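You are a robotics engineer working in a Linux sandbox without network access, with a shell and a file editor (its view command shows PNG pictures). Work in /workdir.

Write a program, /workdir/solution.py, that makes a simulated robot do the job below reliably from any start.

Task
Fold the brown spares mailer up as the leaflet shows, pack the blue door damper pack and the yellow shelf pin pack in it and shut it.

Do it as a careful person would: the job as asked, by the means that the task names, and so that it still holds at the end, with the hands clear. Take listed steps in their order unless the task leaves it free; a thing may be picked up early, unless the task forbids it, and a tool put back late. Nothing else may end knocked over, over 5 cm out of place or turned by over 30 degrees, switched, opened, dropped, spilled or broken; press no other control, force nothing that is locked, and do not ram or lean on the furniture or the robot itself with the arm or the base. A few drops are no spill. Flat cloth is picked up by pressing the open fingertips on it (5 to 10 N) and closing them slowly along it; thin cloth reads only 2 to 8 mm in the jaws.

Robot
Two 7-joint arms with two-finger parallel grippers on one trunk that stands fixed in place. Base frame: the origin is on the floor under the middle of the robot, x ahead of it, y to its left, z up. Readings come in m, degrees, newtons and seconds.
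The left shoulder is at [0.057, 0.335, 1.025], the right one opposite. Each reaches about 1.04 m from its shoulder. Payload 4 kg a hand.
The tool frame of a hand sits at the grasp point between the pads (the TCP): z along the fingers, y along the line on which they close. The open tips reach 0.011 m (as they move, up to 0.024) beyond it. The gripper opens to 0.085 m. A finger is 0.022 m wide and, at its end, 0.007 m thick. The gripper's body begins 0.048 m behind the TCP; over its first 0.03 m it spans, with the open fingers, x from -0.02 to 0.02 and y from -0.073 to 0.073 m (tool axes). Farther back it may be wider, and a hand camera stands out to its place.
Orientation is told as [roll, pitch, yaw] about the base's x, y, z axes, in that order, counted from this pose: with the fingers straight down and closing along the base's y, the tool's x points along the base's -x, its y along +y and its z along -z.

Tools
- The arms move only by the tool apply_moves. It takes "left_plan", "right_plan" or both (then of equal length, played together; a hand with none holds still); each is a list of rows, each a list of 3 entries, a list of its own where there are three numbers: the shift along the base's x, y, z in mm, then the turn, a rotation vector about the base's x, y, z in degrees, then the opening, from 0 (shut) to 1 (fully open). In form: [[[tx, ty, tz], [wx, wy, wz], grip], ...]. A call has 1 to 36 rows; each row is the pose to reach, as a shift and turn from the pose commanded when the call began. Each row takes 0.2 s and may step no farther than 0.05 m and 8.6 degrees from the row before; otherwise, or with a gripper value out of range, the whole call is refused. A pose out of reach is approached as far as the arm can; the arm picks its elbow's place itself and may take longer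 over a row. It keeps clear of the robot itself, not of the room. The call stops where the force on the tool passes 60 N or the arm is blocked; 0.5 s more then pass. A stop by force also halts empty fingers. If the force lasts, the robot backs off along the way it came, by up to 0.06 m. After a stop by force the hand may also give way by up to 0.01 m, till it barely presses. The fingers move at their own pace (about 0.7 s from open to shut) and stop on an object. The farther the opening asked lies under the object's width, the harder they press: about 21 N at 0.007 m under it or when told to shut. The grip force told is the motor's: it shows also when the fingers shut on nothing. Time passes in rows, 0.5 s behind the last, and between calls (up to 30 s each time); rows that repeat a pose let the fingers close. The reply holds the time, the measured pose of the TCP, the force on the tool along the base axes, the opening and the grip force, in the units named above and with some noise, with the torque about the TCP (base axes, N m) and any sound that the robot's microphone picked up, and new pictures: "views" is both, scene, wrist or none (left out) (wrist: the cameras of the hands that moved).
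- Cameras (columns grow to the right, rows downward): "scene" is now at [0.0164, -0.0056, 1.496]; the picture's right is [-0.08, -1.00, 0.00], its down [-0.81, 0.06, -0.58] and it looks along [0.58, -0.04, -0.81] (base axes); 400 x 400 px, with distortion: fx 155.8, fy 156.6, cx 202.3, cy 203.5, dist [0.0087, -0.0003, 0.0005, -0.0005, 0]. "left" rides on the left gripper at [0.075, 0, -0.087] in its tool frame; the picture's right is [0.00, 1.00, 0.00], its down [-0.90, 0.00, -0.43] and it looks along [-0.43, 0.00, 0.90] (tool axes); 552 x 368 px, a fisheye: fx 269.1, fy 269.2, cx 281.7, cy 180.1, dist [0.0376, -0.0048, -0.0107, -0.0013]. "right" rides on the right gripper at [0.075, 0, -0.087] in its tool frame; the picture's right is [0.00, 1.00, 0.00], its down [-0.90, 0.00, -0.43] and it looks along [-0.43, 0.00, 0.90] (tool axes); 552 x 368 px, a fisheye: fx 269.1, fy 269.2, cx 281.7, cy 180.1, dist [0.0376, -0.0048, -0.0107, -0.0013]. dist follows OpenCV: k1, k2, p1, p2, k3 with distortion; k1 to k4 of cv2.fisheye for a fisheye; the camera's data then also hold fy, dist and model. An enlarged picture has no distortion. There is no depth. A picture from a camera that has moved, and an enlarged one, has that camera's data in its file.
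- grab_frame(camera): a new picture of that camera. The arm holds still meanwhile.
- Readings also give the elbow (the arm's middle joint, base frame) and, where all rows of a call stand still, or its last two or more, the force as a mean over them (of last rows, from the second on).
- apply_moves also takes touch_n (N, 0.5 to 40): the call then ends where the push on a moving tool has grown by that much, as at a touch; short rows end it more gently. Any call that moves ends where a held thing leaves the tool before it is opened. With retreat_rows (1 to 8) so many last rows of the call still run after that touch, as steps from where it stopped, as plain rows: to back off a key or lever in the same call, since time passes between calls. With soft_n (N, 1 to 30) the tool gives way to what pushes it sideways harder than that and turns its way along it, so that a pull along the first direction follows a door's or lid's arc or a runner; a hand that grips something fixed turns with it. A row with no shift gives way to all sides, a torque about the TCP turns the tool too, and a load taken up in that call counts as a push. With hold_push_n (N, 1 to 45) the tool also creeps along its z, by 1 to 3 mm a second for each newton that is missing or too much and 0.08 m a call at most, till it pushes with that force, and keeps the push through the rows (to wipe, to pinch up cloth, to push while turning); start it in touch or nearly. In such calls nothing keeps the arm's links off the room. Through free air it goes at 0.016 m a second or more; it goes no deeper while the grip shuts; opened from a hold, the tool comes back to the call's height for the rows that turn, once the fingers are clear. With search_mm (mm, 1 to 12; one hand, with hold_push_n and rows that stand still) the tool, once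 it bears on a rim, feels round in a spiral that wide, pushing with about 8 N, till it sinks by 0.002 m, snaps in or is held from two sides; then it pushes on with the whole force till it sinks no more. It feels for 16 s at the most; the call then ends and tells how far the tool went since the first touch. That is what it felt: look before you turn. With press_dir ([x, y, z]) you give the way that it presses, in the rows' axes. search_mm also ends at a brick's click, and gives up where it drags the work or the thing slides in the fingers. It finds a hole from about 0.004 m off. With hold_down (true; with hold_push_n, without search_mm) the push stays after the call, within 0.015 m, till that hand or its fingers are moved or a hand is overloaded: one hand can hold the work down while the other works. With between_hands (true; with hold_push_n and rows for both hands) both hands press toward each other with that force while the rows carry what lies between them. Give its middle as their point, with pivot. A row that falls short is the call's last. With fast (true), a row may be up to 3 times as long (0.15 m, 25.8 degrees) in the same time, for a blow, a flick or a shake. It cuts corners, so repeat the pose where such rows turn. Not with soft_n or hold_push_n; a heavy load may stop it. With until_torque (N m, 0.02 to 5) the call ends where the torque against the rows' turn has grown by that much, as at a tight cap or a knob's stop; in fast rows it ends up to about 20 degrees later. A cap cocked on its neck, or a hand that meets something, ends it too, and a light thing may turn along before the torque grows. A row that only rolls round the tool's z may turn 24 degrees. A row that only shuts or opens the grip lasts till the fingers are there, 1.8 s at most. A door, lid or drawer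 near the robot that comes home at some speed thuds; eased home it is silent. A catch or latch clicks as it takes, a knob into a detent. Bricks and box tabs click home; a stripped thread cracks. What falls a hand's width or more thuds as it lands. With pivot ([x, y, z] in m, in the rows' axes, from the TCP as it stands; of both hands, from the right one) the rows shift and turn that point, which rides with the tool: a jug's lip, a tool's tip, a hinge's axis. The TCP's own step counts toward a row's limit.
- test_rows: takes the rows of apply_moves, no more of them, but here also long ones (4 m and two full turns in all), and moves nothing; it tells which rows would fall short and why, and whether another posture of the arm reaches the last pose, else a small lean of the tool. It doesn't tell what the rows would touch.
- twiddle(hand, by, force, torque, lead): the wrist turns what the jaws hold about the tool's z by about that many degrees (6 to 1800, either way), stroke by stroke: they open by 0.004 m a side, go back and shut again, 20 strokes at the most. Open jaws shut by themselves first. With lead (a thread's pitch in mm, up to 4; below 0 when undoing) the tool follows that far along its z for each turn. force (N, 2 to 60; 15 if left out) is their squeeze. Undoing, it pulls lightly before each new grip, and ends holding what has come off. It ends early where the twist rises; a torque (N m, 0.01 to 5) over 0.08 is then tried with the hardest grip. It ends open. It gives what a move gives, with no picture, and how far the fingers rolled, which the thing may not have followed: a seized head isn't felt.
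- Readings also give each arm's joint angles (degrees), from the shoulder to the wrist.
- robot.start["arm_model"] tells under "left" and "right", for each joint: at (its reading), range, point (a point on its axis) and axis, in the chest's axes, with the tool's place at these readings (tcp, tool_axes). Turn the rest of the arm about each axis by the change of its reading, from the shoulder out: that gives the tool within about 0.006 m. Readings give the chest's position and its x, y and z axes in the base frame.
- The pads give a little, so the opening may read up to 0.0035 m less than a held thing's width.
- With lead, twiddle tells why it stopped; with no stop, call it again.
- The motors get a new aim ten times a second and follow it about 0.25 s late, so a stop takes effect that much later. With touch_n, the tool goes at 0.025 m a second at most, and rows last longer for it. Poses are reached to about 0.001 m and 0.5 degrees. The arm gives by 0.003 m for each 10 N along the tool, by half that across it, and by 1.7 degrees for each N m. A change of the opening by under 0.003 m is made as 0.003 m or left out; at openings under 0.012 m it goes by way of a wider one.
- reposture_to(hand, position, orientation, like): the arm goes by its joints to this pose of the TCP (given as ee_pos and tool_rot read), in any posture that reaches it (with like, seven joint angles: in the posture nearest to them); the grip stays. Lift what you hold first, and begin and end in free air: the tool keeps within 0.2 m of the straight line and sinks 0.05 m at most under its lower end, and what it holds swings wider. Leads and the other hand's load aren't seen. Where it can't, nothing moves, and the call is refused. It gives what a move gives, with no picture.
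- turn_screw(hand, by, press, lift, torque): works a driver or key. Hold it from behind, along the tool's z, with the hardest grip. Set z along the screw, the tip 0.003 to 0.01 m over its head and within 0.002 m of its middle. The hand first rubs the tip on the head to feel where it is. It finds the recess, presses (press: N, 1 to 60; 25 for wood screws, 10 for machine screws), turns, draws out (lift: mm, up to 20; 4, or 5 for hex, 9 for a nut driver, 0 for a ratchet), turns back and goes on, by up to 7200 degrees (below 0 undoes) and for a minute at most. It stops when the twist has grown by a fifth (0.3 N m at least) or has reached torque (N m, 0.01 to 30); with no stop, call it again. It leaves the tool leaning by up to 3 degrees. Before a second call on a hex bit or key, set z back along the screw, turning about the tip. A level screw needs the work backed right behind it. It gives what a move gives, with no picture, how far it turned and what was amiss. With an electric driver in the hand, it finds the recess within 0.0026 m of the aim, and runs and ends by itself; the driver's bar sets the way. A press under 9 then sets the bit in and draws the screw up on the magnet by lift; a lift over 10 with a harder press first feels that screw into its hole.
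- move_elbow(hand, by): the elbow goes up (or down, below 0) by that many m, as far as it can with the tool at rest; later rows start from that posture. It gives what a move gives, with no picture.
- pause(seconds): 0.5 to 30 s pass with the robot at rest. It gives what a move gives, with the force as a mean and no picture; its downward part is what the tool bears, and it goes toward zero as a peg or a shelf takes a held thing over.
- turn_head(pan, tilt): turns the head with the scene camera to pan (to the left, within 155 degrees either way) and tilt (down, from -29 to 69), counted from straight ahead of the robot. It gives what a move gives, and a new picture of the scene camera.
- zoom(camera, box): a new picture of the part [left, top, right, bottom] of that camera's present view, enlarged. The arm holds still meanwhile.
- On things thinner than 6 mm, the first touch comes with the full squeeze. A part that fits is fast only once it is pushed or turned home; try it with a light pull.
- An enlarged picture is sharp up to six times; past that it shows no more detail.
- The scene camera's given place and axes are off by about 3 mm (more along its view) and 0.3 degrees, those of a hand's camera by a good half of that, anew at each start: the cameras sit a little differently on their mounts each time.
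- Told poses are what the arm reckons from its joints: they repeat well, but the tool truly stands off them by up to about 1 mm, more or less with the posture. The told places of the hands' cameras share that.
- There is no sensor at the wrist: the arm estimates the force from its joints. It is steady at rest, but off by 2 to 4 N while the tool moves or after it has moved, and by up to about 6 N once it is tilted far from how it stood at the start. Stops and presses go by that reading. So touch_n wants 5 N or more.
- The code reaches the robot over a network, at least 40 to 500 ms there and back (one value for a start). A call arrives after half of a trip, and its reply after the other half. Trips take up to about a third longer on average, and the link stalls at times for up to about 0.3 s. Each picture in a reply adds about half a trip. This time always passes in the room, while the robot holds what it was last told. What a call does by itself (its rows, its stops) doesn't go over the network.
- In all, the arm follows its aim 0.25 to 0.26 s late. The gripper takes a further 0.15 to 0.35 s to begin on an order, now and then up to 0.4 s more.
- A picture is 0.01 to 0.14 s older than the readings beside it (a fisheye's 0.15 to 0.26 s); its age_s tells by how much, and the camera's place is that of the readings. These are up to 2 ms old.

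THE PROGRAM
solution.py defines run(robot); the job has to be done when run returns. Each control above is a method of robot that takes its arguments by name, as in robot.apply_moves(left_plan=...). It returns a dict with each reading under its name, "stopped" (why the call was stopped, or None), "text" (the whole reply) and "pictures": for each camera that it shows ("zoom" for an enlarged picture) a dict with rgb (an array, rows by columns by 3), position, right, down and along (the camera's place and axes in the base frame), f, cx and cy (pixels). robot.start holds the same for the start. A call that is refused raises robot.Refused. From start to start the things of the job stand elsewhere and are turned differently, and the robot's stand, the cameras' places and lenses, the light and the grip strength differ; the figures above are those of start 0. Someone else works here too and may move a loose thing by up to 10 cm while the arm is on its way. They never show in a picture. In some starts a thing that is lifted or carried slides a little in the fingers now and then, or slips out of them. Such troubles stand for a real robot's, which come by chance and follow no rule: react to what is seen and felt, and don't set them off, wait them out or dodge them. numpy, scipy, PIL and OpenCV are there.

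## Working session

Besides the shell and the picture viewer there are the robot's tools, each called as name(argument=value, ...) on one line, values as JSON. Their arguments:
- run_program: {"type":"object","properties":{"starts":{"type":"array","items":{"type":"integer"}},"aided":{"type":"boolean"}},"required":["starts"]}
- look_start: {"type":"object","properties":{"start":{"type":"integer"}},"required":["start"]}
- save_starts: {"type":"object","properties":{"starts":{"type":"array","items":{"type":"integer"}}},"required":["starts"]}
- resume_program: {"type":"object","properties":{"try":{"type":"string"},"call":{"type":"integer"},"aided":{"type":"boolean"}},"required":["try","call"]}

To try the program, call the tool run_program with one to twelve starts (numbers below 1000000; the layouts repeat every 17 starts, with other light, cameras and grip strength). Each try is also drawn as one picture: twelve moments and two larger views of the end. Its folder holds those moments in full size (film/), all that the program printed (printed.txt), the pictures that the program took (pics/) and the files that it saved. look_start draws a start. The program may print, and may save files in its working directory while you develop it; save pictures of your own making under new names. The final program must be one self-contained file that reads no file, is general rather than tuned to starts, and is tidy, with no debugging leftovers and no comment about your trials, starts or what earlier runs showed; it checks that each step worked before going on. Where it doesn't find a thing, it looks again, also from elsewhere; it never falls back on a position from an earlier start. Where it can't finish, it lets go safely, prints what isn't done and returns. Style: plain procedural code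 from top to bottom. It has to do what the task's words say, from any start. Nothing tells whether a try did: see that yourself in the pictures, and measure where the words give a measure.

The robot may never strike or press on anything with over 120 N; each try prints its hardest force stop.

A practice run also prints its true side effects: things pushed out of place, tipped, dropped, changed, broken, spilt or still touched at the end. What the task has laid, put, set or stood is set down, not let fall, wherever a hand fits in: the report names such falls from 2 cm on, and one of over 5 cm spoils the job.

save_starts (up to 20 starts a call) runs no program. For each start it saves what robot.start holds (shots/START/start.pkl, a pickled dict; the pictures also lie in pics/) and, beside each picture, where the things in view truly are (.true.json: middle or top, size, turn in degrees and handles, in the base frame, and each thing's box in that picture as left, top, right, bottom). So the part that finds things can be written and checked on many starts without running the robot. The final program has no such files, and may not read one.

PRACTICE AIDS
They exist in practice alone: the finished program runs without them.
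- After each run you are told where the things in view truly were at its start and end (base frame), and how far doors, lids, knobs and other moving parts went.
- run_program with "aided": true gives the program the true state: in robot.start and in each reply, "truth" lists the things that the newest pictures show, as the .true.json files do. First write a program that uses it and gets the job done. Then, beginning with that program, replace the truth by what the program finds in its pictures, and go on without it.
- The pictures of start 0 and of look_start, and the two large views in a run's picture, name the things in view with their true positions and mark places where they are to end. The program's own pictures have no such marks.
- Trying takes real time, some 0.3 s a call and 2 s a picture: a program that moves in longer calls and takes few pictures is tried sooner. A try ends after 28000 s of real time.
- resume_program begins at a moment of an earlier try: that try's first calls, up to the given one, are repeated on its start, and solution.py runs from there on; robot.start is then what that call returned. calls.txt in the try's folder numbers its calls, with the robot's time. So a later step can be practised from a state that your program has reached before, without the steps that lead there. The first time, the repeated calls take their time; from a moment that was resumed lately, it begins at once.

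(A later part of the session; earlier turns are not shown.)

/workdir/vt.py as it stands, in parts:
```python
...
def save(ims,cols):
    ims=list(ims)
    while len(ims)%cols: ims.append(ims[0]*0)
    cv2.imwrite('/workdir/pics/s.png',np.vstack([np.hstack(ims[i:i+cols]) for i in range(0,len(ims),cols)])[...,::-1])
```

run_program(starts=[116,117,118,119,120,121,122,123])

```text
start 116: the program ran to its end; ended at 833 s after 290 calls; force stops 0; side effects: none; picture: runs/051_start116/film.png
truly, at the start (base frame, m): brown spares mailer middle [0.563, -0.078, 0.731], turned 41.0 degrees; blue door damper pack middle [0.837, -0.028, 0.738], turned -88.0 degrees; brown spares mailer inside top [0.56, -0.075, 0.733], turned 41.0 degrees; yellow shelf pin pack middle [0.885, 0.137, 0.738], turned 2.0 degrees; mailer leaflet middle [0.6, 0.284, 0.987], turned 0.0 degrees; brown spares mailer right lid wing middle [0.529, 0.119, 0.731], turned to 0.0 degrees (shut 90.0, open 0.0); brown spares mailer left front ear middle [0.531, -0.217, 0.731], turned to -0.0 degrees (shut 90.0, open 0.0); brown spares mailer tuck flap middle [0.398, 0.112, 0.731], turned to -0.0 degrees (shut 90.0, open 0.0); brown spares mailer right back ear middle [0.594, 0.061, 0.731], turned to 0.0 degrees (shut 90.0, open 0.0); brown spares mailer lid middle [0.451, 0.051, 0.731], turned to -0.0 degrees (shut 90.0, open 0.0); brown spares mailer left wall top middle [0.445, -0.18, 0.731], turned to 0.0 degrees (shut 90.0, open 0.0); brown spares mailer left outer wall middle [0.469, -0.159, 0.731], turned to -0.0 degrees (shut 90.0, open 0.0); brown spares mailer left inner wall middle [0.42, -0.201, 0.731], turned to 0.0 degrees (shut 90.0, open 0.0); brown spares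 mailer back wall middle [0.506, -0.013, 0.731], turned to -0.0 degrees (shut 90.0, open 0.0); brown spares mailer front wall middle [0.619, -0.143, 0.731], turned to 0.0 degrees (shut 90.0, open 0.0); brown spares mailer right outer wall middle [0.656, 0.002, 0.731], turned to -0.0 degrees (shut 90.0, open 0.0)
truly, at the end (base frame, m): brown spares mailer middle [0.48, -0.029, 0.731], turned 1.0 degrees; blue door damper pack middle [0.434, -0.022, 0.741], turned -92.0 degrees; brown spares mailer inside top [0.48, -0.025, 0.733], turned 1.0 degrees; yellow shelf pin pack middle [0.498, -0.019, 0.741], turned 91.0 degrees; brown spares mailer left wall top middle [0.39, -0.031, 0.79], turned to 94.0 degrees (shut 90.0, open 0.0); brown spares mailer left back ear middle [0.39, 0.0, 0.759], turned to 89.5 degrees (shut 90.0, open 0.0); brown spares mailer back wall middle [0.479, 0.027, 0.761], turned to 91.3 degrees (shut 90.0, open 0.0); brown spares mailer lid middle [0.48, -0.029, 0.788], turned to 91.1 degrees (shut 90.0, open 0.0); brown spares mailer left lid wing middle [0.398, -0.03, 0.767], turned to 90.3 degrees (shut 90.0, open 0.0); brown spares mailer left inner wall middle [0.394, -0.031, 0.761], turned to 85.3 degrees (shut 90.0, open 0.0); brown spares mailer left outer wall middle [0.387, -0.031, 0.761], turned to 89.5 degrees (shut 90.0, open 0.0); brown spares mailer right wall top middle [0.571, -0.027, 0.79], turned to 93.2 degrees (shut 90.0, open 0.0); brown spares mailer front wall middle [0.482, -0.086, 0.761], turned to 89.1 degrees (shut 90.0, open 0.0); brown spares mailer tuck flap middle [0.481, -0.083, 0.76], turned to 88.5 degrees (shut 90.0, open 0.0); mailer leaflet middle [0.6, 0.284, 0.987], turned 0.0 degrees; brown spares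 mailer right lid wing middle [0.563, -0.027, 0.767], turned to 89.0 degrees (shut 90.0, open 0.0)
truly, parts that move: brown spares mailer right lid wing turns from 90 (shut) to 0 (open) degrees: 0 at the start, 0 to 167.8 on the way, 89 at the end; brown spares mailer left front ear turns from 90 (shut) to 0 (open) degrees: -0 at the start, -78.8 to 164 on the way, 89.5 at the end; brown spares mailer tuck flap turns from 90 (shut) to 0 (open) degrees: -0 at the start, -0 to 115 on the way, 88.5 at the end; brown spares mailer right back ear turns from 90 (shut) to 0 (open) degrees: 0 at the start, -78.8 to 159.1 on the way, 89.5 at the end; brown spares mailer lid turns from 90 (shut) to 0 (open) degrees: -0 at the start, -16.8 to 91.1 on the way, 91.1 at the end; brown spares mailer left wall top turns from 90 (shut) to 0 (open) degrees: 0 at the start, -0.4 to 99.4 on the way, 94 at the end; brown spares mailer left outer wall turns from 90 (shut) to 0 (open) degrees: -0 at the start, -0 to 90.4 on the way, 89.5 at the end; brown spares mailer left inner wall turns from 90 (shut) to 0 (open) degrees: 0 at the start, 0 to 108.5 on the way, 85.3 at the end
The mailer is folded, packed and shut.

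start 117: the program ran to its end; ended at 859 s after 307 calls; force stops 0; side effects: none; picture: runs/051_start117/film.png
truly, at the start (base frame, m): brown spares mailer middle [0.563, 0.05, 0.731], turned 30.0 degrees; blue door damper pack middle [0.798, -0.058, 0.738], turned 166.0 degrees; brown spares mailer inside top [0.561, 0.053, 0.733], turned 30.0 degrees; yellow shelf pin pack middle [0.842, 0.106, 0.738], turned -152.0 degrees; mailer leaflet middle [0.623, 0.333, 0.987], turned 1.0 degrees; brown spares mailer left front ear middle [0.506, -0.081, 0.731], turned to -0.0 degrees (shut 90.0, open 0.0); brown spares mailer left inner wall middle [0.4, -0.044, 0.731], turned to 0.0 degrees (shut 90.0, open 0.0); brown spares mailer left wall top middle [0.428, -0.028, 0.731], turned to 0.0 degrees (shut 90.0, open 0.0); brown spares mailer left lid wing middle [0.387, 0.146, 0.731], turned to 0.0 degrees (shut 90.0, open 0.0); brown spares mailer left outer wall middle [0.456, -0.012, 0.731], turned to -0.0 degrees (shut 90.0, open 0.0); brown spares mailer lid middle [0.478, 0.197, 0.731], turned to -0.0 degrees (shut 90.0, open 0.0); brown spares mailer front wall middle [0.606, -0.024, 0.731], turned to 0.0 degrees (shut 90.0, open 0.0); brown spares mailer left back ear middle [0.421, 0.066, 0.731], turned to 0.0 degrees (shut 90.0, open 0.0); brown spares mailer back wall middle [0.52, 0.124, 0.731], turned to -0.0 degrees (shut 90.0, open 0.0); brown spares mailer tuck flap middle [0.437, 0.267, 0.731], turned to -0.0 degrees (shut 90.0, open 0.0); brown spares mailer right lid wing middle [0.567, 0.25, 0.731], turned to 0.0 degrees (shut 90.0, open 0.0)
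truly, at the end (base frame, m): brown spares mailer middle [0.467, 0.021, 0.731], turned 0.0 degrees; blue door damper pack middle [0.422, 0.029, 0.741], turned -93.0 degrees; brown spares mailer inside top [0.467, 0.025, 0.733], turned 0.0 degrees; yellow shelf pin pack middle [0.486, 0.03, 0.741], turned -90.0 degrees; brown spares mailer back wall middle [0.467, 0.077, 0.761], turned to 91.2 degrees (shut 90.0, open 0.0); brown spares mailer lid middle [0.467, 0.021, 0.788], turned to 91.2 degrees (shut 90.0, open 0.0); brown spares mailer left wall top middle [0.377, 0.021, 0.79], turned to 94.0 degrees (shut 90.0, open 0.0); brown spares mailer left back ear middle [0.377, 0.052, 0.759], turned to 89.5 degrees (shut 90.0, open 0.0); brown spares mailer left lid wing middle [0.385, 0.021, 0.767], turned to 90.0 degrees (shut 90.0, open 0.0); brown spares mailer right wall top middle [0.557, 0.021, 0.79], turned to 93.4 degrees (shut 90.0, open 0.0); brown spares mailer left inner wall middle [0.381, 0.021, 0.761], turned to 85.3 degrees (shut 90.0, open 0.0); brown spares mailer left outer wall middle [0.374, 0.021, 0.761], turned to 89.5 degrees (shut 90.0, open 0.0); mailer leaflet middle [0.623, 0.333, 0.987], turned 1.0 degrees; brown spares mailer front wall middle [0.467, -0.036, 0.761], turned to 89.2 degrees (shut 90.0, open 0.0); brown spares mailer tuck flap middle [0.467, -0.033, 0.76], turned to 88.4 degrees (shut 90.0, open 0.0); brown spares mailer right back ear middle [0.557, 0.052, 0.759], turned to 89.5 degrees (shut 90.0, open 0.0)
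truly, parts that move: brown spares mailer left front ear turns from 90 (shut) to 0 (open) degrees: -0 at the start, -78.8 to 162.3 on the way, 89.5 at the end; brown spares mailer left inner wall turns from 90 (shut) to 0 (open) degrees: 0 at the start, 0 to 108.2 on the way, 85.3 at the end; brown spares mailer left wall top turns from 90 (shut) to 0 (open) degrees: 0 at the start, -0.4 to 99.3 on the way, 94 at the end; brown spares mailer left lid wing turns from 90 (shut) to 0 (open) degrees: 0 at the start, 0 to 172 on the way, 90 at the end; brown spares mailer left outer wall turns from 90 (shut) to 0 (open) degrees: -0 at the start, -0 to 90.5 on the way, 89.5 at the end; brown spares mailer lid turns from 90 (shut) to 0 (open) degrees: -0 at the start, -16.5 to 91.2 on the way, 91.2 at the end; brown spares mailer front wall turns from 90 (shut) to 0 (open) degrees: 0 at the start, 0 to 165.7 on the way, 89.2 at the end; brown spares mailer left back ear turns from 90 (shut) to 0 (open) degrees: 0 at the start, -78.8 to 169.9 on the way, 89.5 at the end
The mailer is folded, packed and shut.

start 118: the program ran to its end; ended at 812 s after 289 calls; force stops 0; side effects: none; picture: runs/051_start118/film.png
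truly, at the start (base frame, m): brown spares mailer middle [0.507, -0.06, 0.731], turned 1.0 degrees; blue door damper pack middle [0.81, -0.031, 0.738], turned -29.0 degrees; brown spares mailer inside top [0.507, -0.056, 0.733], turned 1.0 degrees; yellow shelf pin pack middle [0.802, 0.067, 0.738], turned -17.0 degrees; mailer leaflet middle [0.55, 0.333, 0.987], turned 0.0 degrees; brown spares mailer tuck flap middle [0.502, 0.191, 0.731], turned to -0.0 degrees (shut 90.0, open 0.0); brown spares mailer lid middle [0.504, 0.111, 0.731], turned to -0.0 degrees (shut 90.0, open 0.0); brown spares mailer front wall middle [0.509, -0.145, 0.731], turned to 0.0 degrees (shut 90.0, open 0.0); brown spares mailer right front ear middle [0.624, -0.142, 0.731], turned to -0.0 degrees (shut 90.0, open 0.0); brown spares mailer right lid wing middle [0.607, 0.114, 0.731], turned to 0.0 degrees (shut 90.0, open 0.0); brown spares mailer left lid wing middle [0.4, 0.109, 0.731], turned to 0.0 degrees (shut 90.0, open 0.0); brown spares mailer back wall middle [0.505, 0.027, 0.731], turned to -0.0 degrees (shut 90.0, open 0.0); brown spares mailer left front ear middle [0.394, -0.147, 0.731], turned to -0.0 degrees (shut 90.0, open 0.0); brown spares mailer right back ear middle [0.62, 0.027, 0.731], turned to 0.0 degrees (shut 90.0, open 0.0); brown spares mailer left back ear middle [0.391, 0.023, 0.731], turned to 0.0 degrees (shut 90.0, open 0.0); brown spares mailer right outer wall middle [0.63, -0.057, 0.731], turned to -0.0 degrees (shut 90.0, open 0.0)
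truly, at the end (base frame, m): brown spares mailer middle [0.467, 0.024, 0.731], turned 0.0 degrees; brown spares mailer inside top [0.467, 0.028, 0.733], turned 0.0 degrees; yellow shelf pin pack middle [0.485, 0.033, 0.741], turned 90.0 degrees; mailer leaflet middle [0.55, 0.333, 0.987], turned 0.0 degrees; brown spares mailer back wall middle [0.467, 0.08, 0.761], turned to 91.1 degrees (shut 90.0, open 0.0); brown spares mailer lid middle [0.467, 0.024, 0.788], turned to 91.3 degrees (shut 90.0, open 0.0); brown spares mailer left wall top middle [0.377, 0.023, 0.79], turned to 93.9 degrees (shut 90.0, open 0.0); brown spares mailer left back ear middle [0.377, 0.054, 0.759], turned to 89.5 degrees (shut 90.0, open 0.0); brown spares mailer left lid wing middle [0.385, 0.024, 0.767], turned to 89.6 degrees (shut 90.0, open 0.0); brown spares mailer left inner wall middle [0.381, 0.023, 0.761], turned to 85.4 degrees (shut 90.0, open 0.0); brown spares mailer right wall top middle [0.558, 0.024, 0.79], turned to 93.3 degrees (shut 90.0, open 0.0); brown spares mailer left outer wall middle [0.374, 0.023, 0.761], turned to 89.5 degrees (shut 90.0, open 0.0); brown spares mailer front wall middle [0.468, -0.033, 0.761], turned to 89.3 degrees (shut 90.0, open 0.0); brown spares mailer right back ear middle [0.557, 0.055, 0.759], turned to 89.5 degrees (shut 90.0, open 0.0); brown spares mailer tuck flap middle [0.468, -0.03, 0.76], turned to 88.2 degrees (shut 90.0, open 0.0); brown spares mailer right lid wing middle [0.55, 0.025, 0.767], turned to 89.0 degrees (shut 90.0, open 0.0)
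truly, parts that move: brown spares mailer tuck flap turns from 90 (shut) to 0 (open) degrees: -0 at the start, -0.2 to 109.4 on the way, 88.2 at the end; brown spares mailer lid turns from 90 (shut) to 0 (open) degrees: -0 at the start, -15.6 to 91.4 on the way, 91.3 at the end; brown spares mailer front wall turns from 90 (shut) to 0 (open) degrees: 0 at the start, 0 to 166.1 on the way, 89.3 at the end; brown spares mailer right front ear turns from 90 (shut) to 0 (open) degrees: -0 at the start, -78.7 to 166.3 on the way, 89.5 at the end; brown spares mailer right lid wing turns from 90 (shut) to 0 (open) degrees: 0 at the start, 0 to 167.6 on the way, 89 at the end; brown spares mailer left lid wing turns from 90 (shut) to 0 (open) degrees: 0 at the start, 0 to 172 on the way, 89.6 at the end; brown spares mailer back wall turns from 90 (shut) to 0 (open) degrees: -0 at the start, -0 to 162.1 on the way, 91.1 at the end; brown spares mailer left front ear turns from 90 (shut) to 0 (open) degrees: -0 at the start, -78.8 to 162.3 on the way, 89.5 at the end
Backing off: the yellow pack is not in the fingers
The mailer is folded, packed and shut.

start 119: the program ran to its end; ended at 885 s after 312 calls; force stops 0; side effects: none; picture: runs/051_start119/film.png
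truly, at the start (base frame, m): brown spares mailer middle [0.6, -0.11, 0.731], turned 71.0 degrees; blue door damper pack middle [0.825, -0.097, 0.738], turned 65.0 degrees; brown spares mailer inside top [0.596, -0.109, 0.733], turned 71.0 degrees; yellow shelf pin pack middle [0.783, 0.115, 0.738], turned -158.0 degrees; mailer leaflet middle [0.539, 0.236, 0.987], turned 0.0 degrees; brown spares mailer left lid wing middle [0.404, -0.151, 0.731], turned to 0.0 degrees (shut 90.0, open 0.0); brown spares mailer left back ear middle [0.482, -0.19, 0.731], turned to 0.0 degrees (shut 90.0, open 0.0); brown spares mailer right lid wing middle [0.472, 0.044, 0.731], turned to 0.0 degrees (shut 90.0, open 0.0); brown spares mailer lid middle [0.439, -0.054, 0.731], turned to -0.0 degrees (shut 90.0, open 0.0); brown spares mailer back wall middle [0.519, -0.081, 0.731], turned to -0.0 degrees (shut 90.0, open 0.0); brown spares mailer left outer wall middle [0.559, -0.226, 0.731], turned to -0.0 degrees (shut 90.0, open 0.0); brown spares mailer left wall top middle [0.548, -0.257, 0.731], turned to -0.0 degrees (shut 90.0, open 0.0); brown spares mailer left inner wall middle [0.538, -0.288, 0.731], turned to -0.0 degrees (shut 90.0, open 0.0); brown spares mailer tuck flap middle [0.363, -0.027, 0.731], turned to -0.0 degrees (shut 90.0, open 0.0); brown spares mailer right back ear middle [0.558, 0.026, 0.731], turned to 0.0 degrees (shut 90.0, open 0.0); brown spares mailer left front ear middle [0.642, -0.246, 0.731], turned to -0.0 degrees (shut 90.0, open 0.0)
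truly, at the end (base frame, m): brown spares mailer middle [0.461, -0.077, 0.731], turned 0.0 degrees; blue door damper pack middle [0.416, -0.069, 0.741], turned 87.0 degrees; brown spares mailer inside top [0.461, -0.073, 0.733], turned 0.0 degrees; yellow shelf pin pack middle [0.48, -0.068, 0.741], turned -90.0 degrees; brown spares mailer left wall top middle [0.371, -0.078, 0.79], turned to 92.9 degrees (shut 90.0, open 0.0); brown spares mailer left back ear middle [0.371, -0.047, 0.759], turned to 89.5 degrees (shut 90.0, open 0.0); brown spares mailer lid middle [0.461, -0.077, 0.788], turned to 91.1 degrees (shut 90.0, open 0.0); brown spares mailer back wall middle [0.461, -0.021, 0.761], turned to 91.2 degrees (shut 90.0, open 0.0); brown spares mailer left lid wing middle [0.379, -0.077, 0.767], turned to 90.2 degrees (shut 90.0, open 0.0); mailer leaflet middle [0.539, 0.236, 0.987], turned 0.0 degrees; brown spares mailer left outer wall middle [0.367, -0.078, 0.761], turned to 89.5 degrees (shut 90.0, open 0.0); brown spares mailer left inner wall middle [0.375, -0.078, 0.761], turned to 86.4 degrees (shut 90.0, open 0.0); brown spares mailer right wall top middle [0.551, -0.077, 0.79], turned to 92.9 degrees (shut 90.0, open 0.0); brown spares mailer front wall middle [0.461, -0.134, 0.761], turned to 89.2 degrees (shut 90.0, open 0.0); brown spares mailer tuck flap middle [0.461, -0.131, 0.76], turned to 88.4 degrees (shut 90.0, open 0.0); brown spares mailer left front ear middle [0.371, -0.11, 0.76], turned to 89.5 degrees (shut 90.0, open 0.0)
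truly, parts that move: brown spares mailer left lid wing turns from 90 (shut) to 0 (open) degrees: 0 at the start, 0 to 172 on the way, 90.2 at the end; brown spares mailer left back ear turns from 90 (shut) to 0 (open) degrees: 0 at the start, -76.8 to 169.9 on the way, 89.5 at the end; brown spares mailer right lid wing turns from 90 (shut) to 0 (open) degrees: 0 at the start, 0 to 167.8 on the way, 89 at the end; brown spares mailer lid turns from 90 (shut) to 0 (open) degrees: -0 at the start, -15.3 to 91.2 on the way, 91.1 at the end; brown spares mailer back wall turns from 90 (shut) to 0 (open) degrees: -0 at the start, -0.1 to 161.9 on the way, 91.2 at the end; brown spares mailer left outer wall turns from 90 (shut) to 0 (open) degrees: -0 at the start, -0 to 90.5 on the way, 89.5 at the end; brown spares mailer left wall top turns from 90 (shut) to 0 (open) degrees: -0 at the start, -0.4 to 99.3 on the way, 92.9 at the end; brown spares mailer left inner wall turns from 90 (shut) to 0 (open) degrees: -0 at the start, -0 to 108.6 on the way, 86.4 at the end
The mailer is folded, packed and shut.

start 120: the program ran to its end; ended at 889 s after 290 calls; force stops 0; side effects: none; picture: runs/051_start120/film.png
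truly, at the start (base frame, m): brown spares mailer middle [0.53, 0.033, 0.731], turned -71.0 degrees; blue door damper pack middle [0.833, -0.117, 0.738], turned 18.0 degrees; brown spares mailer inside top [0.534, 0.035, 0.733], turned -71.0 degrees; yellow shelf pin pack middle [0.846, 0.063, 0.738], turned 117.0 degrees; mailer leaflet middle [0.55, 0.333, 0.987], turned 0.0 degrees; brown spares mailer left wall top middle [0.479, 0.181, 0.731], turned to 0.0 degrees (shut 90.0, open 0.0); brown spares mailer left inner wall middle [0.469, 0.211, 0.731], turned to 0.0 degrees (shut 90.0, open 0.0); brown spares mailer left outer wall middle [0.49, 0.15, 0.731], turned to -0.0 degrees (shut 90.0, open 0.0); brown spares mailer left back ear middle [0.573, 0.17, 0.731], turned to 0.0 degrees (shut 90.0, open 0.0); brown spares mailer left front ear middle [0.413, 0.114, 0.731], turned to -0.0 degrees (shut 90.0, open 0.0); brown spares mailer right front ear middle [0.488, -0.103, 0.731], turned to -0.0 degrees (shut 90.0, open 0.0); brown spares mailer right inner wall middle [0.592, -0.144, 0.731], turned to 0.0 degrees (shut 90.0, open 0.0); brown spares mailer left lid wing middle [0.658, 0.188, 0.731], turned to 0.0 degrees (shut 90.0, open 0.0); brown spares mailer right wall top middle [0.582, -0.114, 0.731], turned to 0.0 degrees (shut 90.0, open 0.0); brown spares mailer back wall middle [0.612, 0.062, 0.731], turned to -0.0 degrees (shut 90.0, open 0.0); brown spares mailer right outer wall middle [0.571, -0.083, 0.731], turned to -0.0 degrees (shut 90.0, open 0.0)
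truly, at the end (base frame, m): brown spares mailer middle [0.484, 0.02, 0.731], turned 2.0 degrees; blue door damper pack middle [0.439, 0.028, 0.741], turned 91.0 degrees; brown spares mailer inside top [0.484, 0.024, 0.733], turned 2.0 degrees; yellow shelf pin pack middle [0.503, 0.031, 0.741], turned -89.0 degrees; mailer leaflet middle [0.55, 0.333, 0.987], turned 0.0 degrees; brown spares mailer back wall middle [0.483, 0.076, 0.761], turned to 91.0 degrees (shut 90.0, open 0.0); brown spares mailer left wall top middle [0.394, 0.018, 0.79], turned to 92.9 degrees (shut 90.0, open 0.0); brown spares mailer lid middle [0.484, 0.021, 0.788], turned to 91.4 degrees (shut 90.0, open 0.0); brown spares mailer left back ear middle [0.393, 0.049, 0.759], turned to 89.5 degrees (shut 90.0, open 0.0); brown spares mailer left lid wing middle [0.403, 0.019, 0.767], turned to 91.0 degrees (shut 90.0, open 0.0); brown spares mailer left inner wall middle [0.398, 0.018, 0.761], turned to 86.4 degrees (shut 90.0, open 0.0); brown spares mailer left outer wall middle [0.391, 0.018, 0.761], turned to 89.5 degrees (shut 90.0, open 0.0); brown spares mailer right wall top middle [0.574, 0.023, 0.79], turned to 93.8 degrees (shut 90.0, open 0.0); brown spares mailer front wall middle [0.486, -0.036, 0.761], turned to 89.4 degrees (shut 90.0, open 0.0); brown spares mailer tuck flap middle [0.486, -0.033, 0.76], turned to 88.1 degrees (shut 90.0, open 0.0); brown spares mailer left front ear middle [0.395, -0.014, 0.76], turned to 89.5 degrees (shut 90.0, open 0.0)
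truly, parts that move: brown spares mailer left wall top turns from 90 (shut) to 0 (open) degrees: 0 at the start, -0.4 to 99.4 on the way, 92.9 at the end; brown spares mailer left inner wall turns from 90 (shut) to 0 (open) degrees: 0 at the start, 0 to 108.7 on the way, 86.4 at the end; brown spares mailer left outer wall turns from 90 (shut) to 0 (open) degrees: -0 at the start, -0 to 90.5 on the way, 89.5 at the end; brown spares mailer left back ear turns from 90 (shut) to 0 (open) degrees: 0 at the start, -78.8 to 169.3 on the way, 89.5 at the end; brown spares mailer left front ear turns from 90 (shut) to 0 (open) degrees: -0 at the start, -78.8 to 163 on the way, 89.5 at the end; brown spares mailer right front ear turns from 90 (shut) to 0 (open) degrees: -0 at the start, -78.8 to 169.6 on the way, 89.5 at the end; brown spares mailer right inner wall turns from 90 (shut) to 0 (open) degrees: 0 at the start, 0 to 109.5 on the way, 85.5 at the end; brown spares mailer left lid wing turns from 90 (shut) to 0 (open) degrees: 0 at the start, 0 to 172 on the way, 91 at the end
The mailer is folded, packed and shut.

start 121: the program ran to its end; ended at 864 s after 320 calls; force stops 0; side effects: none; picture: runs/051_start121/film.png
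truly, at the start (base frame, m): brown spares mailer middle [0.623, 0.029, 0.731], turned 96.0 degrees; blue door damper pack middle [0.779, -0.162, 0.738], turned 175.0 degrees; brown spares mailer inside top [0.619, 0.028, 0.733], turned 96.0 degrees; yellow shelf pin pack middle [0.853, 0.042, 0.738], turned -100.0 degrees; mailer leaflet middle [0.612, 0.286, 0.987], turned -1.0 degrees; brown spares mailer right lid wing middle [0.442, 0.115, 0.731], turned to 0.0 degrees (shut 90.0, open 0.0); brown spares mailer left back ear middle [0.55, -0.094, 0.731], turned to 0.0 degrees (shut 90.0, open 0.0); brown spares mailer left lid wing middle [0.463, -0.092, 0.731], turned to 0.0 degrees (shut 90.0, open 0.0); brown spares mailer right back ear middle [0.527, 0.134, 0.731], turned to 0.0 degrees (shut 90.0, open 0.0); brown spares mailer left inner wall middle [0.642, -0.158, 0.731], turned to 0.0 degrees (shut 90.0, open 0.0); brown spares mailer left wall top middle [0.638, -0.126, 0.731], turned to 0.0 degrees (shut 90.0, open 0.0); brown spares mailer left outer wall middle [0.635, -0.094, 0.731], turned to -0.0 degrees (shut 90.0, open 0.0); brown spares mailer right inner wall middle [0.604, 0.216, 0.731], turned to 0.0 degrees (shut 90.0, open 0.0); brown spares mailer right wall top middle [0.607, 0.184, 0.731], turned to 0.0 degrees (shut 90.0, open 0.0); brown spares mailer lid middle [0.453, 0.012, 0.731], turned to -0.0 degrees (shut 90.0, open 0.0); brown spares mailer tuck flap middle [0.373, 0.003, 0.731], turned to -0.0 degrees (shut 90.0, open 0.0)
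truly, at the end (base frame, m): brown spares mailer middle [0.462, -0.025, 0.731], turned 0.0 degrees; blue door damper pack middle [0.416, -0.017, 0.741], turned -92.0 degrees; brown spares mailer inside top [0.461, -0.021, 0.733], turned 0.0 degrees; yellow shelf pin pack middle [0.481, -0.016, 0.741], turned -89.0 degrees; brown spares mailer back wall middle [0.461, 0.031, 0.761], turned to 91.2 degrees (shut 90.0, open 0.0); brown spares mailer left wall top middle [0.371, -0.026, 0.79], turned to 94.0 degrees (shut 90.0, open 0.0); brown spares mailer lid middle [0.462, -0.025, 0.788], turned to 91.1 degrees (shut 90.0, open 0.0); brown spares mailer left back ear middle [0.371, 0.005, 0.759], turned to 89.5 degrees (shut 90.0, open 0.0); brown spares mailer left lid wing middle [0.379, -0.025, 0.767], turned to 89.3 degrees (shut 90.0, open 0.0); brown spares mailer right wall top middle [0.552, -0.025, 0.79], turned to 93.5 degrees (shut 90.0, open 0.0); brown spares mailer left inner wall middle [0.375, -0.026, 0.761], turned to 85.3 degrees (shut 90.0, open 0.0); brown spares mailer left outer wall middle [0.368, -0.026, 0.761], turned to 89.5 degrees (shut 90.0, open 0.0); brown spares mailer front wall middle [0.462, -0.082, 0.761], turned to 89.1 degrees (shut 90.0, open 0.0); brown spares mailer tuck flap middle [0.462, -0.079, 0.76], turned to 88.4 degrees (shut 90.0, open 0.0); mailer leaflet middle [0.612, 0.286, 0.987], turned -1.0 degrees; brown spares mailer right lid wing middle [0.544, -0.024, 0.767], turned to 89.0 degrees (shut 90.0, open 0.0)
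truly, parts that move: brown spares mailer right lid wing turns from 90 (shut) to 0 (open) degrees: 0 at the start, 0 to 164.9 on the way, 89 at the end; brown spares mailer left back ear turns from 90 (shut) to 0 (open) degrees: 0 at the start, -75.9 to 167.8 on the way, 89.5 at the end; brown spares mailer left lid wing turns from 90 (shut) to 0 (open) degrees: 0 at the start, 0 to 172 on the way, 89.3 at the end; brown spares mailer right back ear turns from 90 (shut) to 0 (open) degrees: 0 at the start, -75.9 to 155.9 on the way, 89.5 at the end; brown spares mailer left inner wall turns from 90 (shut) to 0 (open) degrees: 0 at the start, 0 to 108.4 on the way, 85.3 at the end; brown spares mailer left wall top turns from 90 (shut) to 0 (open) degrees: 0 at the start, -0.4 to 99.4 on the way, 94 at the end; brown spares mailer left outer wall turns from 90 (shut) to 0 (open) degrees: -0 at the start, -0 to 90.4 on the way, 89.5 at the end; brown spares mailer right inner wall turns from 90 (shut) to 0 (open) degrees: 0 at the start, 0 to 109.2 on the way, 85.8 at the end
The mailer is folded, packed and shut.

start 122: the program ran to its end; ended at 886 s after 302 calls; force stops 0; side effects: none; picture: runs/051_start122/film.png
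truly, at the start (base frame, m): brown spares mailer middle [0.582, -0.048, 0.731], turned -16.0 degrees; blue door damper pack middle [0.83, 0.078, 0.738], turned -4.0 degrees; brown spares mailer inside top [0.583, -0.044, 0.733], turned -16.0 degrees; yellow shelf pin pack middle [0.82, -0.178, 0.738], turned 151.0 degrees; mailer leaflet middle [0.55, 0.234, 0.987], turned 0.0 degrees; brown spares mailer front wall middle [0.559, -0.13, 0.731], turned to 0.0 degrees (shut 90.0, open 0.0); brown spares mailer right front ear middle [0.67, -0.16, 0.731], turned to -0.0 degrees (shut 90.0, open 0.0); brown spares mailer left front ear middle [0.449, -0.099, 0.731], turned to -0.0 degrees (shut 90.0, open 0.0); brown spares mailer left inner wall middle [0.401, 0.003, 0.731], turned to 0.0 degrees (shut 90.0, open 0.0); brown spares mailer right outer wall middle [0.701, -0.081, 0.731], turned to -0.0 degrees (shut 90.0, open 0.0); brown spares mailer left back ear middle [0.494, 0.065, 0.731], turned to 0.0 degrees (shut 90.0, open 0.0); brown spares mailer left wall top middle [0.432, -0.006, 0.731], turned to 0.0 degrees (shut 90.0, open 0.0); brown spares mailer left lid wing middle [0.528, 0.145, 0.731], turned to 0.0 degrees (shut 90.0, open 0.0); brown spares mailer left outer wall middle [0.464, -0.015, 0.731], turned to -0.0 degrees (shut 90.0, open 0.0); brown spares mailer right inner wall middle [0.763, -0.098, 0.731], turned to 0.0 degrees (shut 90.0, open 0.0); brown spares mailer back wall middle [0.605, 0.035, 0.731], turned to -0.0 degrees (shut 90.0, open 0.0)
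truly, at the end (base frame, m): brown spares mailer middle [0.482, -0.074, 0.731], turned 0.0 degrees; blue door damper pack middle [0.438, -0.066, 0.741], turned 86.0 degrees; brown spares mailer inside top [0.482, -0.07, 0.733], turned 0.0 degrees; brown spares mailer left wall top middle [0.392, -0.074, 0.79], turned to 93.5 degrees (shut 90.0, open 0.0); brown spares mailer left back ear middle [0.392, -0.043, 0.759], turned to 89.5 degrees (shut 90.0, open 0.0); brown spares mailer lid middle [0.482, -0.074, 0.788], turned to 91.1 degrees (shut 90.0, open 0.0); brown spares mailer left lid wing middle [0.401, -0.074, 0.767], turned to 90.3 degrees (shut 90.0, open 0.0); brown spares mailer left outer wall middle [0.389, -0.074, 0.761], turned to 89.5 degrees (shut 90.0, open 0.0); brown spares mailer back wall middle [0.483, -0.018, 0.761], turned to 91.2 degrees (shut 90.0, open 0.0); brown spares mailer left inner wall middle [0.396, -0.074, 0.761], turned to 85.7 degrees (shut 90.0, open 0.0); mailer leaflet middle [0.55, 0.234, 0.987], turned 0.0 degrees; brown spares mailer right wall top middle [0.573, -0.074, 0.79], turned to 93.2 degrees (shut 90.0, open 0.0); brown spares mailer front wall middle [0.482, -0.131, 0.761], turned to 89.2 degrees (shut 90.0, open 0.0); brown spares mailer tuck flap middle [0.482, -0.128, 0.76], turned to 88.4 degrees (shut 90.0, open 0.0); brown spares mailer left front ear middle [0.392, -0.106, 0.76], turned to 89.5 degrees (shut 90.0, open 0.0); brown spares mailer right lid wing middle [0.565, -0.074, 0.767], turned to 89.0 degrees (shut 90.0, open 0.0)
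truly, parts that move: brown spares mailer front wall turns from 90 (shut) to 0 (open) degrees: 0 at the start, 0 to 165.9 on the way, 89.2 at the end; brown spares mailer right front ear turns from 90 (shut) to 0 (open) degrees: -0 at the start, -78.8 to 171.1 on the way, 89.5 at the end; brown spares mailer left front ear turns from 90 (shut) to 0 (open) degrees: -0 at the start, -78.8 to 164 on the way, 89.5 at the end; brown spares mailer left inner wall turns from 90 (shut) to 0 (open) degrees: 0 at the start, 0 to 110.2 on the way, 85.7 at the end; brown spares mailer right outer wall turns from 90 (shut) to 0 (open) degrees: -0 at the start, -0 to 90.4 on the way, 89.5 at the end; brown spares mailer left back ear turns from 90 (shut) to 0 (open) degrees: 0 at the start, -76.8 to 167 on the way, 89.5 at the end; brown spares mailer left wall top turns from 90 (shut) to 0 (open) degrees: 0 at the start, -0.4 to 99.5 on the way, 93.5 at the end; brown spares mailer left lid wing turns from 90 (shut) to 0 (open) degrees: 0 at the start, 0 to 172 on the way, 90.3 at the end
The mailer is folded, packed and shut.

start 123: the program ran to its end; ended at 768 s after 284 calls; force stops 0; side effects: none; picture: runs/051_start123/film.png
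truly, at the start (base frame, m): brown spares mailer middle [0.504, -0.046, 0.731], turned 13.0 degrees; blue door damper pack middle [0.808, -0.116, 0.738], turned 9.0 degrees; brown spares mailer inside top [0.503, -0.042, 0.733], turned 13.0 degrees; yellow shelf pin pack middle [0.727, 0.12, 0.738], turned 38.0 degrees; mailer leaflet middle [0.55, 0.333, 0.987], turned 0.0 degrees; brown spares mailer tuck flap middle [0.447, 0.199, 0.731], turned to -0.0 degrees (shut 90.0, open 0.0); brown spares mailer right lid wing middle [0.566, 0.145, 0.731], turned to 0.0 degrees (shut 90.0, open 0.0); brown spares mailer lid middle [0.465, 0.12, 0.731], turned to -0.0 degrees (shut 90.0, open 0.0); brown spares mailer left front ear middle [0.412, -0.155, 0.731], turned to -0.0 degrees (shut 90.0, open 0.0); brown spares mailer right back ear middle [0.597, 0.063, 0.731], turned to 0.0 degrees (shut 90.0, open 0.0); brown spares mailer back wall middle [0.484, 0.038, 0.731], turned to -0.0 degrees (shut 90.0, open 0.0); brown spares mailer front wall middle [0.524, -0.129, 0.731], turned to 0.0 degrees (shut 90.0, open 0.0); brown spares mailer left lid wing middle [0.364, 0.097, 0.731], turned to 0.0 degrees (shut 90.0, open 0.0); brown spares mailer left outer wall middle [0.385, -0.074, 0.731], turned to -0.0 degrees (shut 90.0, open 0.0); brown spares mailer left back ear middle [0.373, 0.01, 0.731], turned to 0.0 degrees (shut 90.0, open 0.0); brown spares mailer left wall top middle [0.353, -0.082, 0.731], turned to 0.0 degrees (shut 90.0, open 0.0)
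truly, at the end (base frame, m): brown spares mailer middle [0.436, 0.017, 0.731], turned 1.0 degrees; blue door damper pack middle [0.391, 0.025, 0.741], turned 88.0 degrees; brown spares mailer inside top [0.436, 0.021, 0.733], turned 1.0 degrees; yellow shelf pin pack middle [0.455, 0.027, 0.741], turned 91.0 degrees; mailer leaflet middle [0.55, 0.333, 0.987], turned 0.0 degrees; brown spares mailer back wall middle [0.436, 0.073, 0.761], turned to 91.0 degrees (shut 90.0, open 0.0); brown spares mailer lid middle [0.436, 0.018, 0.788], turned to 91.4 degrees (shut 90.0, open 0.0); brown spares mailer left wall top middle [0.346, 0.016, 0.79], turned to 93.7 degrees (shut 90.0, open 0.0); brown spares mailer right wall top middle [0.527, 0.018, 0.79], turned to 94.0 degrees (shut 90.0, open 0.0); brown spares mailer left back ear middle [0.346, 0.047, 0.759], turned to 89.5 degrees (shut 90.0, open 0.0); brown spares mailer right back ear middle [0.526, 0.05, 0.759], turned to 89.5 degrees (shut 90.0, open 0.0); brown spares mailer left lid wing middle [0.354, 0.016, 0.767], turned to 89.8 degrees (shut 90.0, open 0.0); brown spares mailer right lid wing middle [0.519, 0.019, 0.767], turned to 89.0 degrees (shut 90.0, open 0.0); brown spares mailer left inner wall middle [0.35, 0.016, 0.761], turned to 85.6 degrees (shut 90.0, open 0.0); brown spares mailer left outer wall middle [0.343, 0.015, 0.761], turned to 89.5 degrees (shut 90.0, open 0.0); brown spares mailer right inner wall middle [0.523, 0.018, 0.761], turned to 85.3 degrees (shut 90.0, open 0.0)
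truly, parts that move: brown spares mailer tuck flap turns from 90 (shut) to 0 (open) degrees: -0 at the start, -0.6 to 108.6 on the way, 88.1 at the end; brown spares mailer right lid wing turns from 90 (shut) to 0 (open) degrees: 0 at the start, 0 to 166.6 on the way, 89 at the end; brown spares mailer lid turns from 90 (shut) to 0 (open) degrees: -0 at the start, -16.1 to 91.5 on the way, 91.4 at the end; brown spares mailer left front ear turns from 90 (shut) to 0 (open) degrees: -0 at the start, -78.7 to 162 on the way, 89.5 at the end; brown spares mailer right back ear turns from 90 (shut) to 0 (open) degrees: 0 at the start, -78.2 to 158.6 on the way, 89.5 at the end; brown spares mailer back wall turns from 90 (shut) to 0 (open) degrees: -0 at the start, -0.1 to 162.4 on the way, 91 at the end; brown spares mailer front wall turns from 90 (shut) to 0 (open) degrees: 0 at the start, 0 to 166.2 on the way, 89.5 at the end; brown spares mailer left lid wing turns from 90 (shut) to 0 (open) degrees: 0 at the start, 0 to 172 on the way, 89.8 at the end
The mailer is folded, packed and shut.
```

```bash
cd /workdir; ls runs/051_start118/pics | grep png | tail -14; ls runs/051_start122/pics | grep png | tail -6; tail -52 runs/051_start118/calls.txt | tr '\n' ';' | cut -c1-1800
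python3 - <<'E'
from PIL import Image, ImageDraw
import glob
fs=sorted(glob.glob('runs/051_start118/pics/*zoom.png'))[-8:]+sorted(glob.glob('runs/051_start122/pics/*zoom.png'))[-4:]
W=330
im=Image.new('RGB',(4*W,3*W))
for i,f in enumerate(fs):
    p=Image.open(f).convert('RGB').resize((W,W)); ImageDraw.Draw(p).text((4,4),f[9:].replace('pics/',''),fill=(255,0,0)); im.paste(p,((i%4)*W,(i//4)*W))
im.save('pics/chk51.png')
E
```

```text
246_zoom.png
259_zoom.png
262_zoom.png
268_zoom.png
270_zoom.png
282_zoom.png
289_zoom.png
291_zoom.png
297_zoom.png
300_zoom.png
310_zoom.png
313_zoom.png
323_zoom.png
334_zoom.png
318_zoom.png
320_zoom.png
326_zoom.png
328_zoom.png
340_zoom.png
351_zoom.png
238 656.6 s apply_moves;239 659.0 s apply_moves;240 660.8 s apply_moves;241 660.9 s zoom;242 667.0 s apply_moves;243 670.0 s apply_moves;244 671.5 s apply_moves;245 674.2 s apply_moves;246 676.1 s apply_moves;247 676.2 s zoom;248 684.7 s apply_moves;249 684.9 s zoom;250 690.9 s apply_moves;251 692.9 s apply_moves;252 696.4 s apply_moves;253 698.2 s apply_moves;254 703.0 s apply_moves;255 703.2 s zoom;256 712.0 s apply_moves;257 712.1 s zoom;258 718.2 s apply_moves;259 720.6 s apply_moves;260 722.9 s apply_moves;261 728.8 s apply_moves;262 733.0 s apply_moves;263 735.2 s apply_moves;264 736.7 s apply_moves;265 739.2 s apply_moves;266 741.8 s apply_moves;267 742.0 s zoom;268 750.4 s apply_moves;269 750.6 s zoom;270 756.5 s apply_moves;271 758.2 s apply_moves;272 760.3 s apply_moves;273 764.2 s apply_moves;274 768.1 s apply_moves;275 769.9 s apply_moves;276 771.2 s apply_moves;277 773.4 s apply_moves;278 775.2 s apply_moves;279 775.4 s zoom;280 784.5 s apply_moves;281 786.2 s apply_moves;282 788.1 s apply_moves;283 794.2 s apply_moves;284 796.8 s apply_moves;285 802.5 s apply_moves;286 804.9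 s apply_moves;287 806.7 s apply_moves;288 811.3 s apply_moves;289 811.5 s zoom;
```

View /workdir/pics/chk51.png

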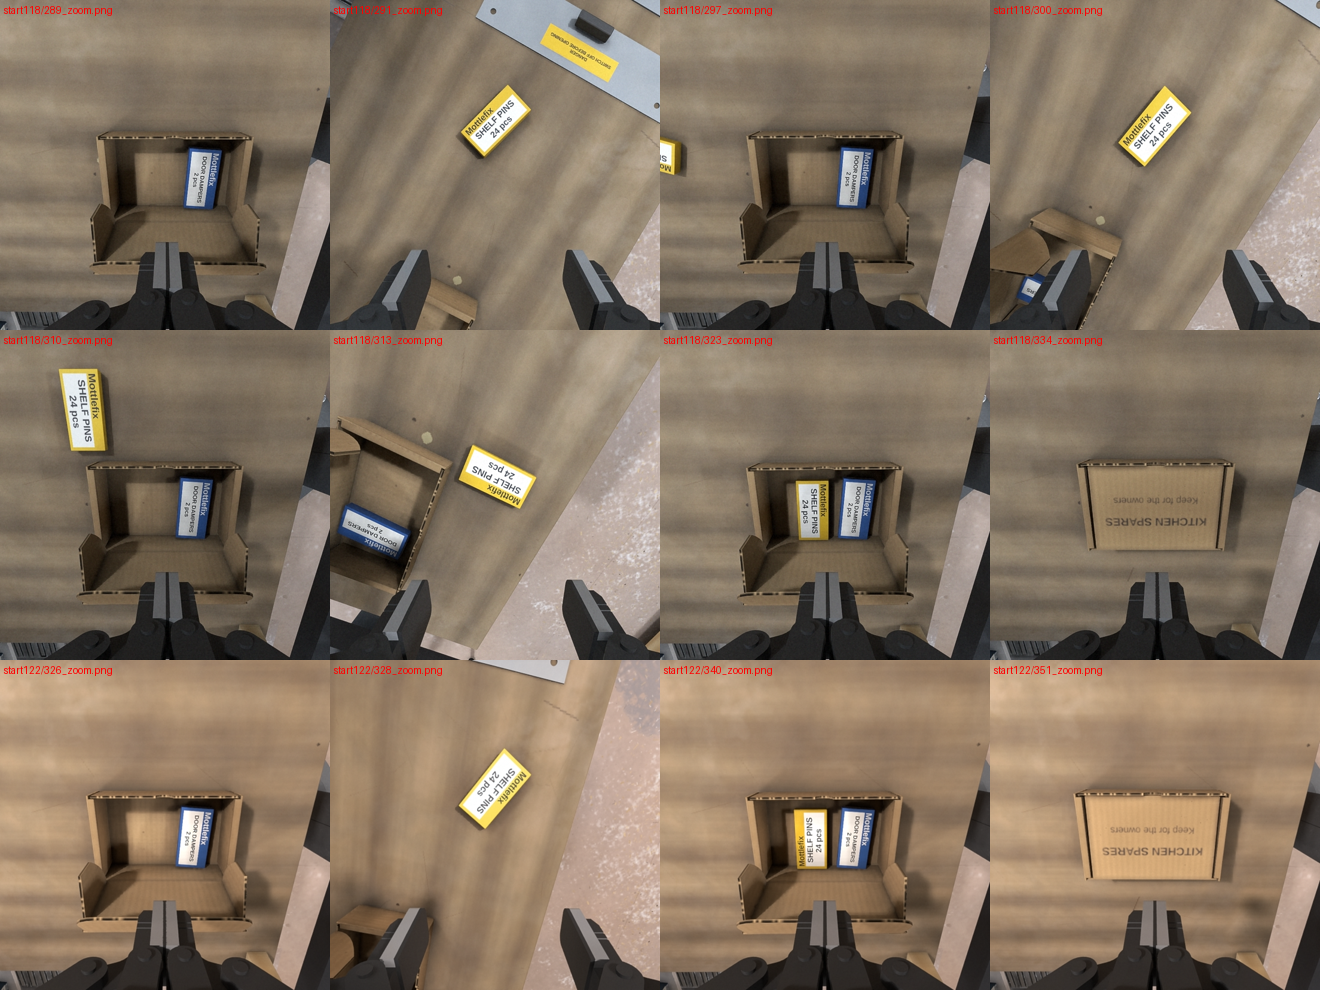

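```bash
cd /workdir; cmp solution.py final_050.py && echo same
```

```text
same
```

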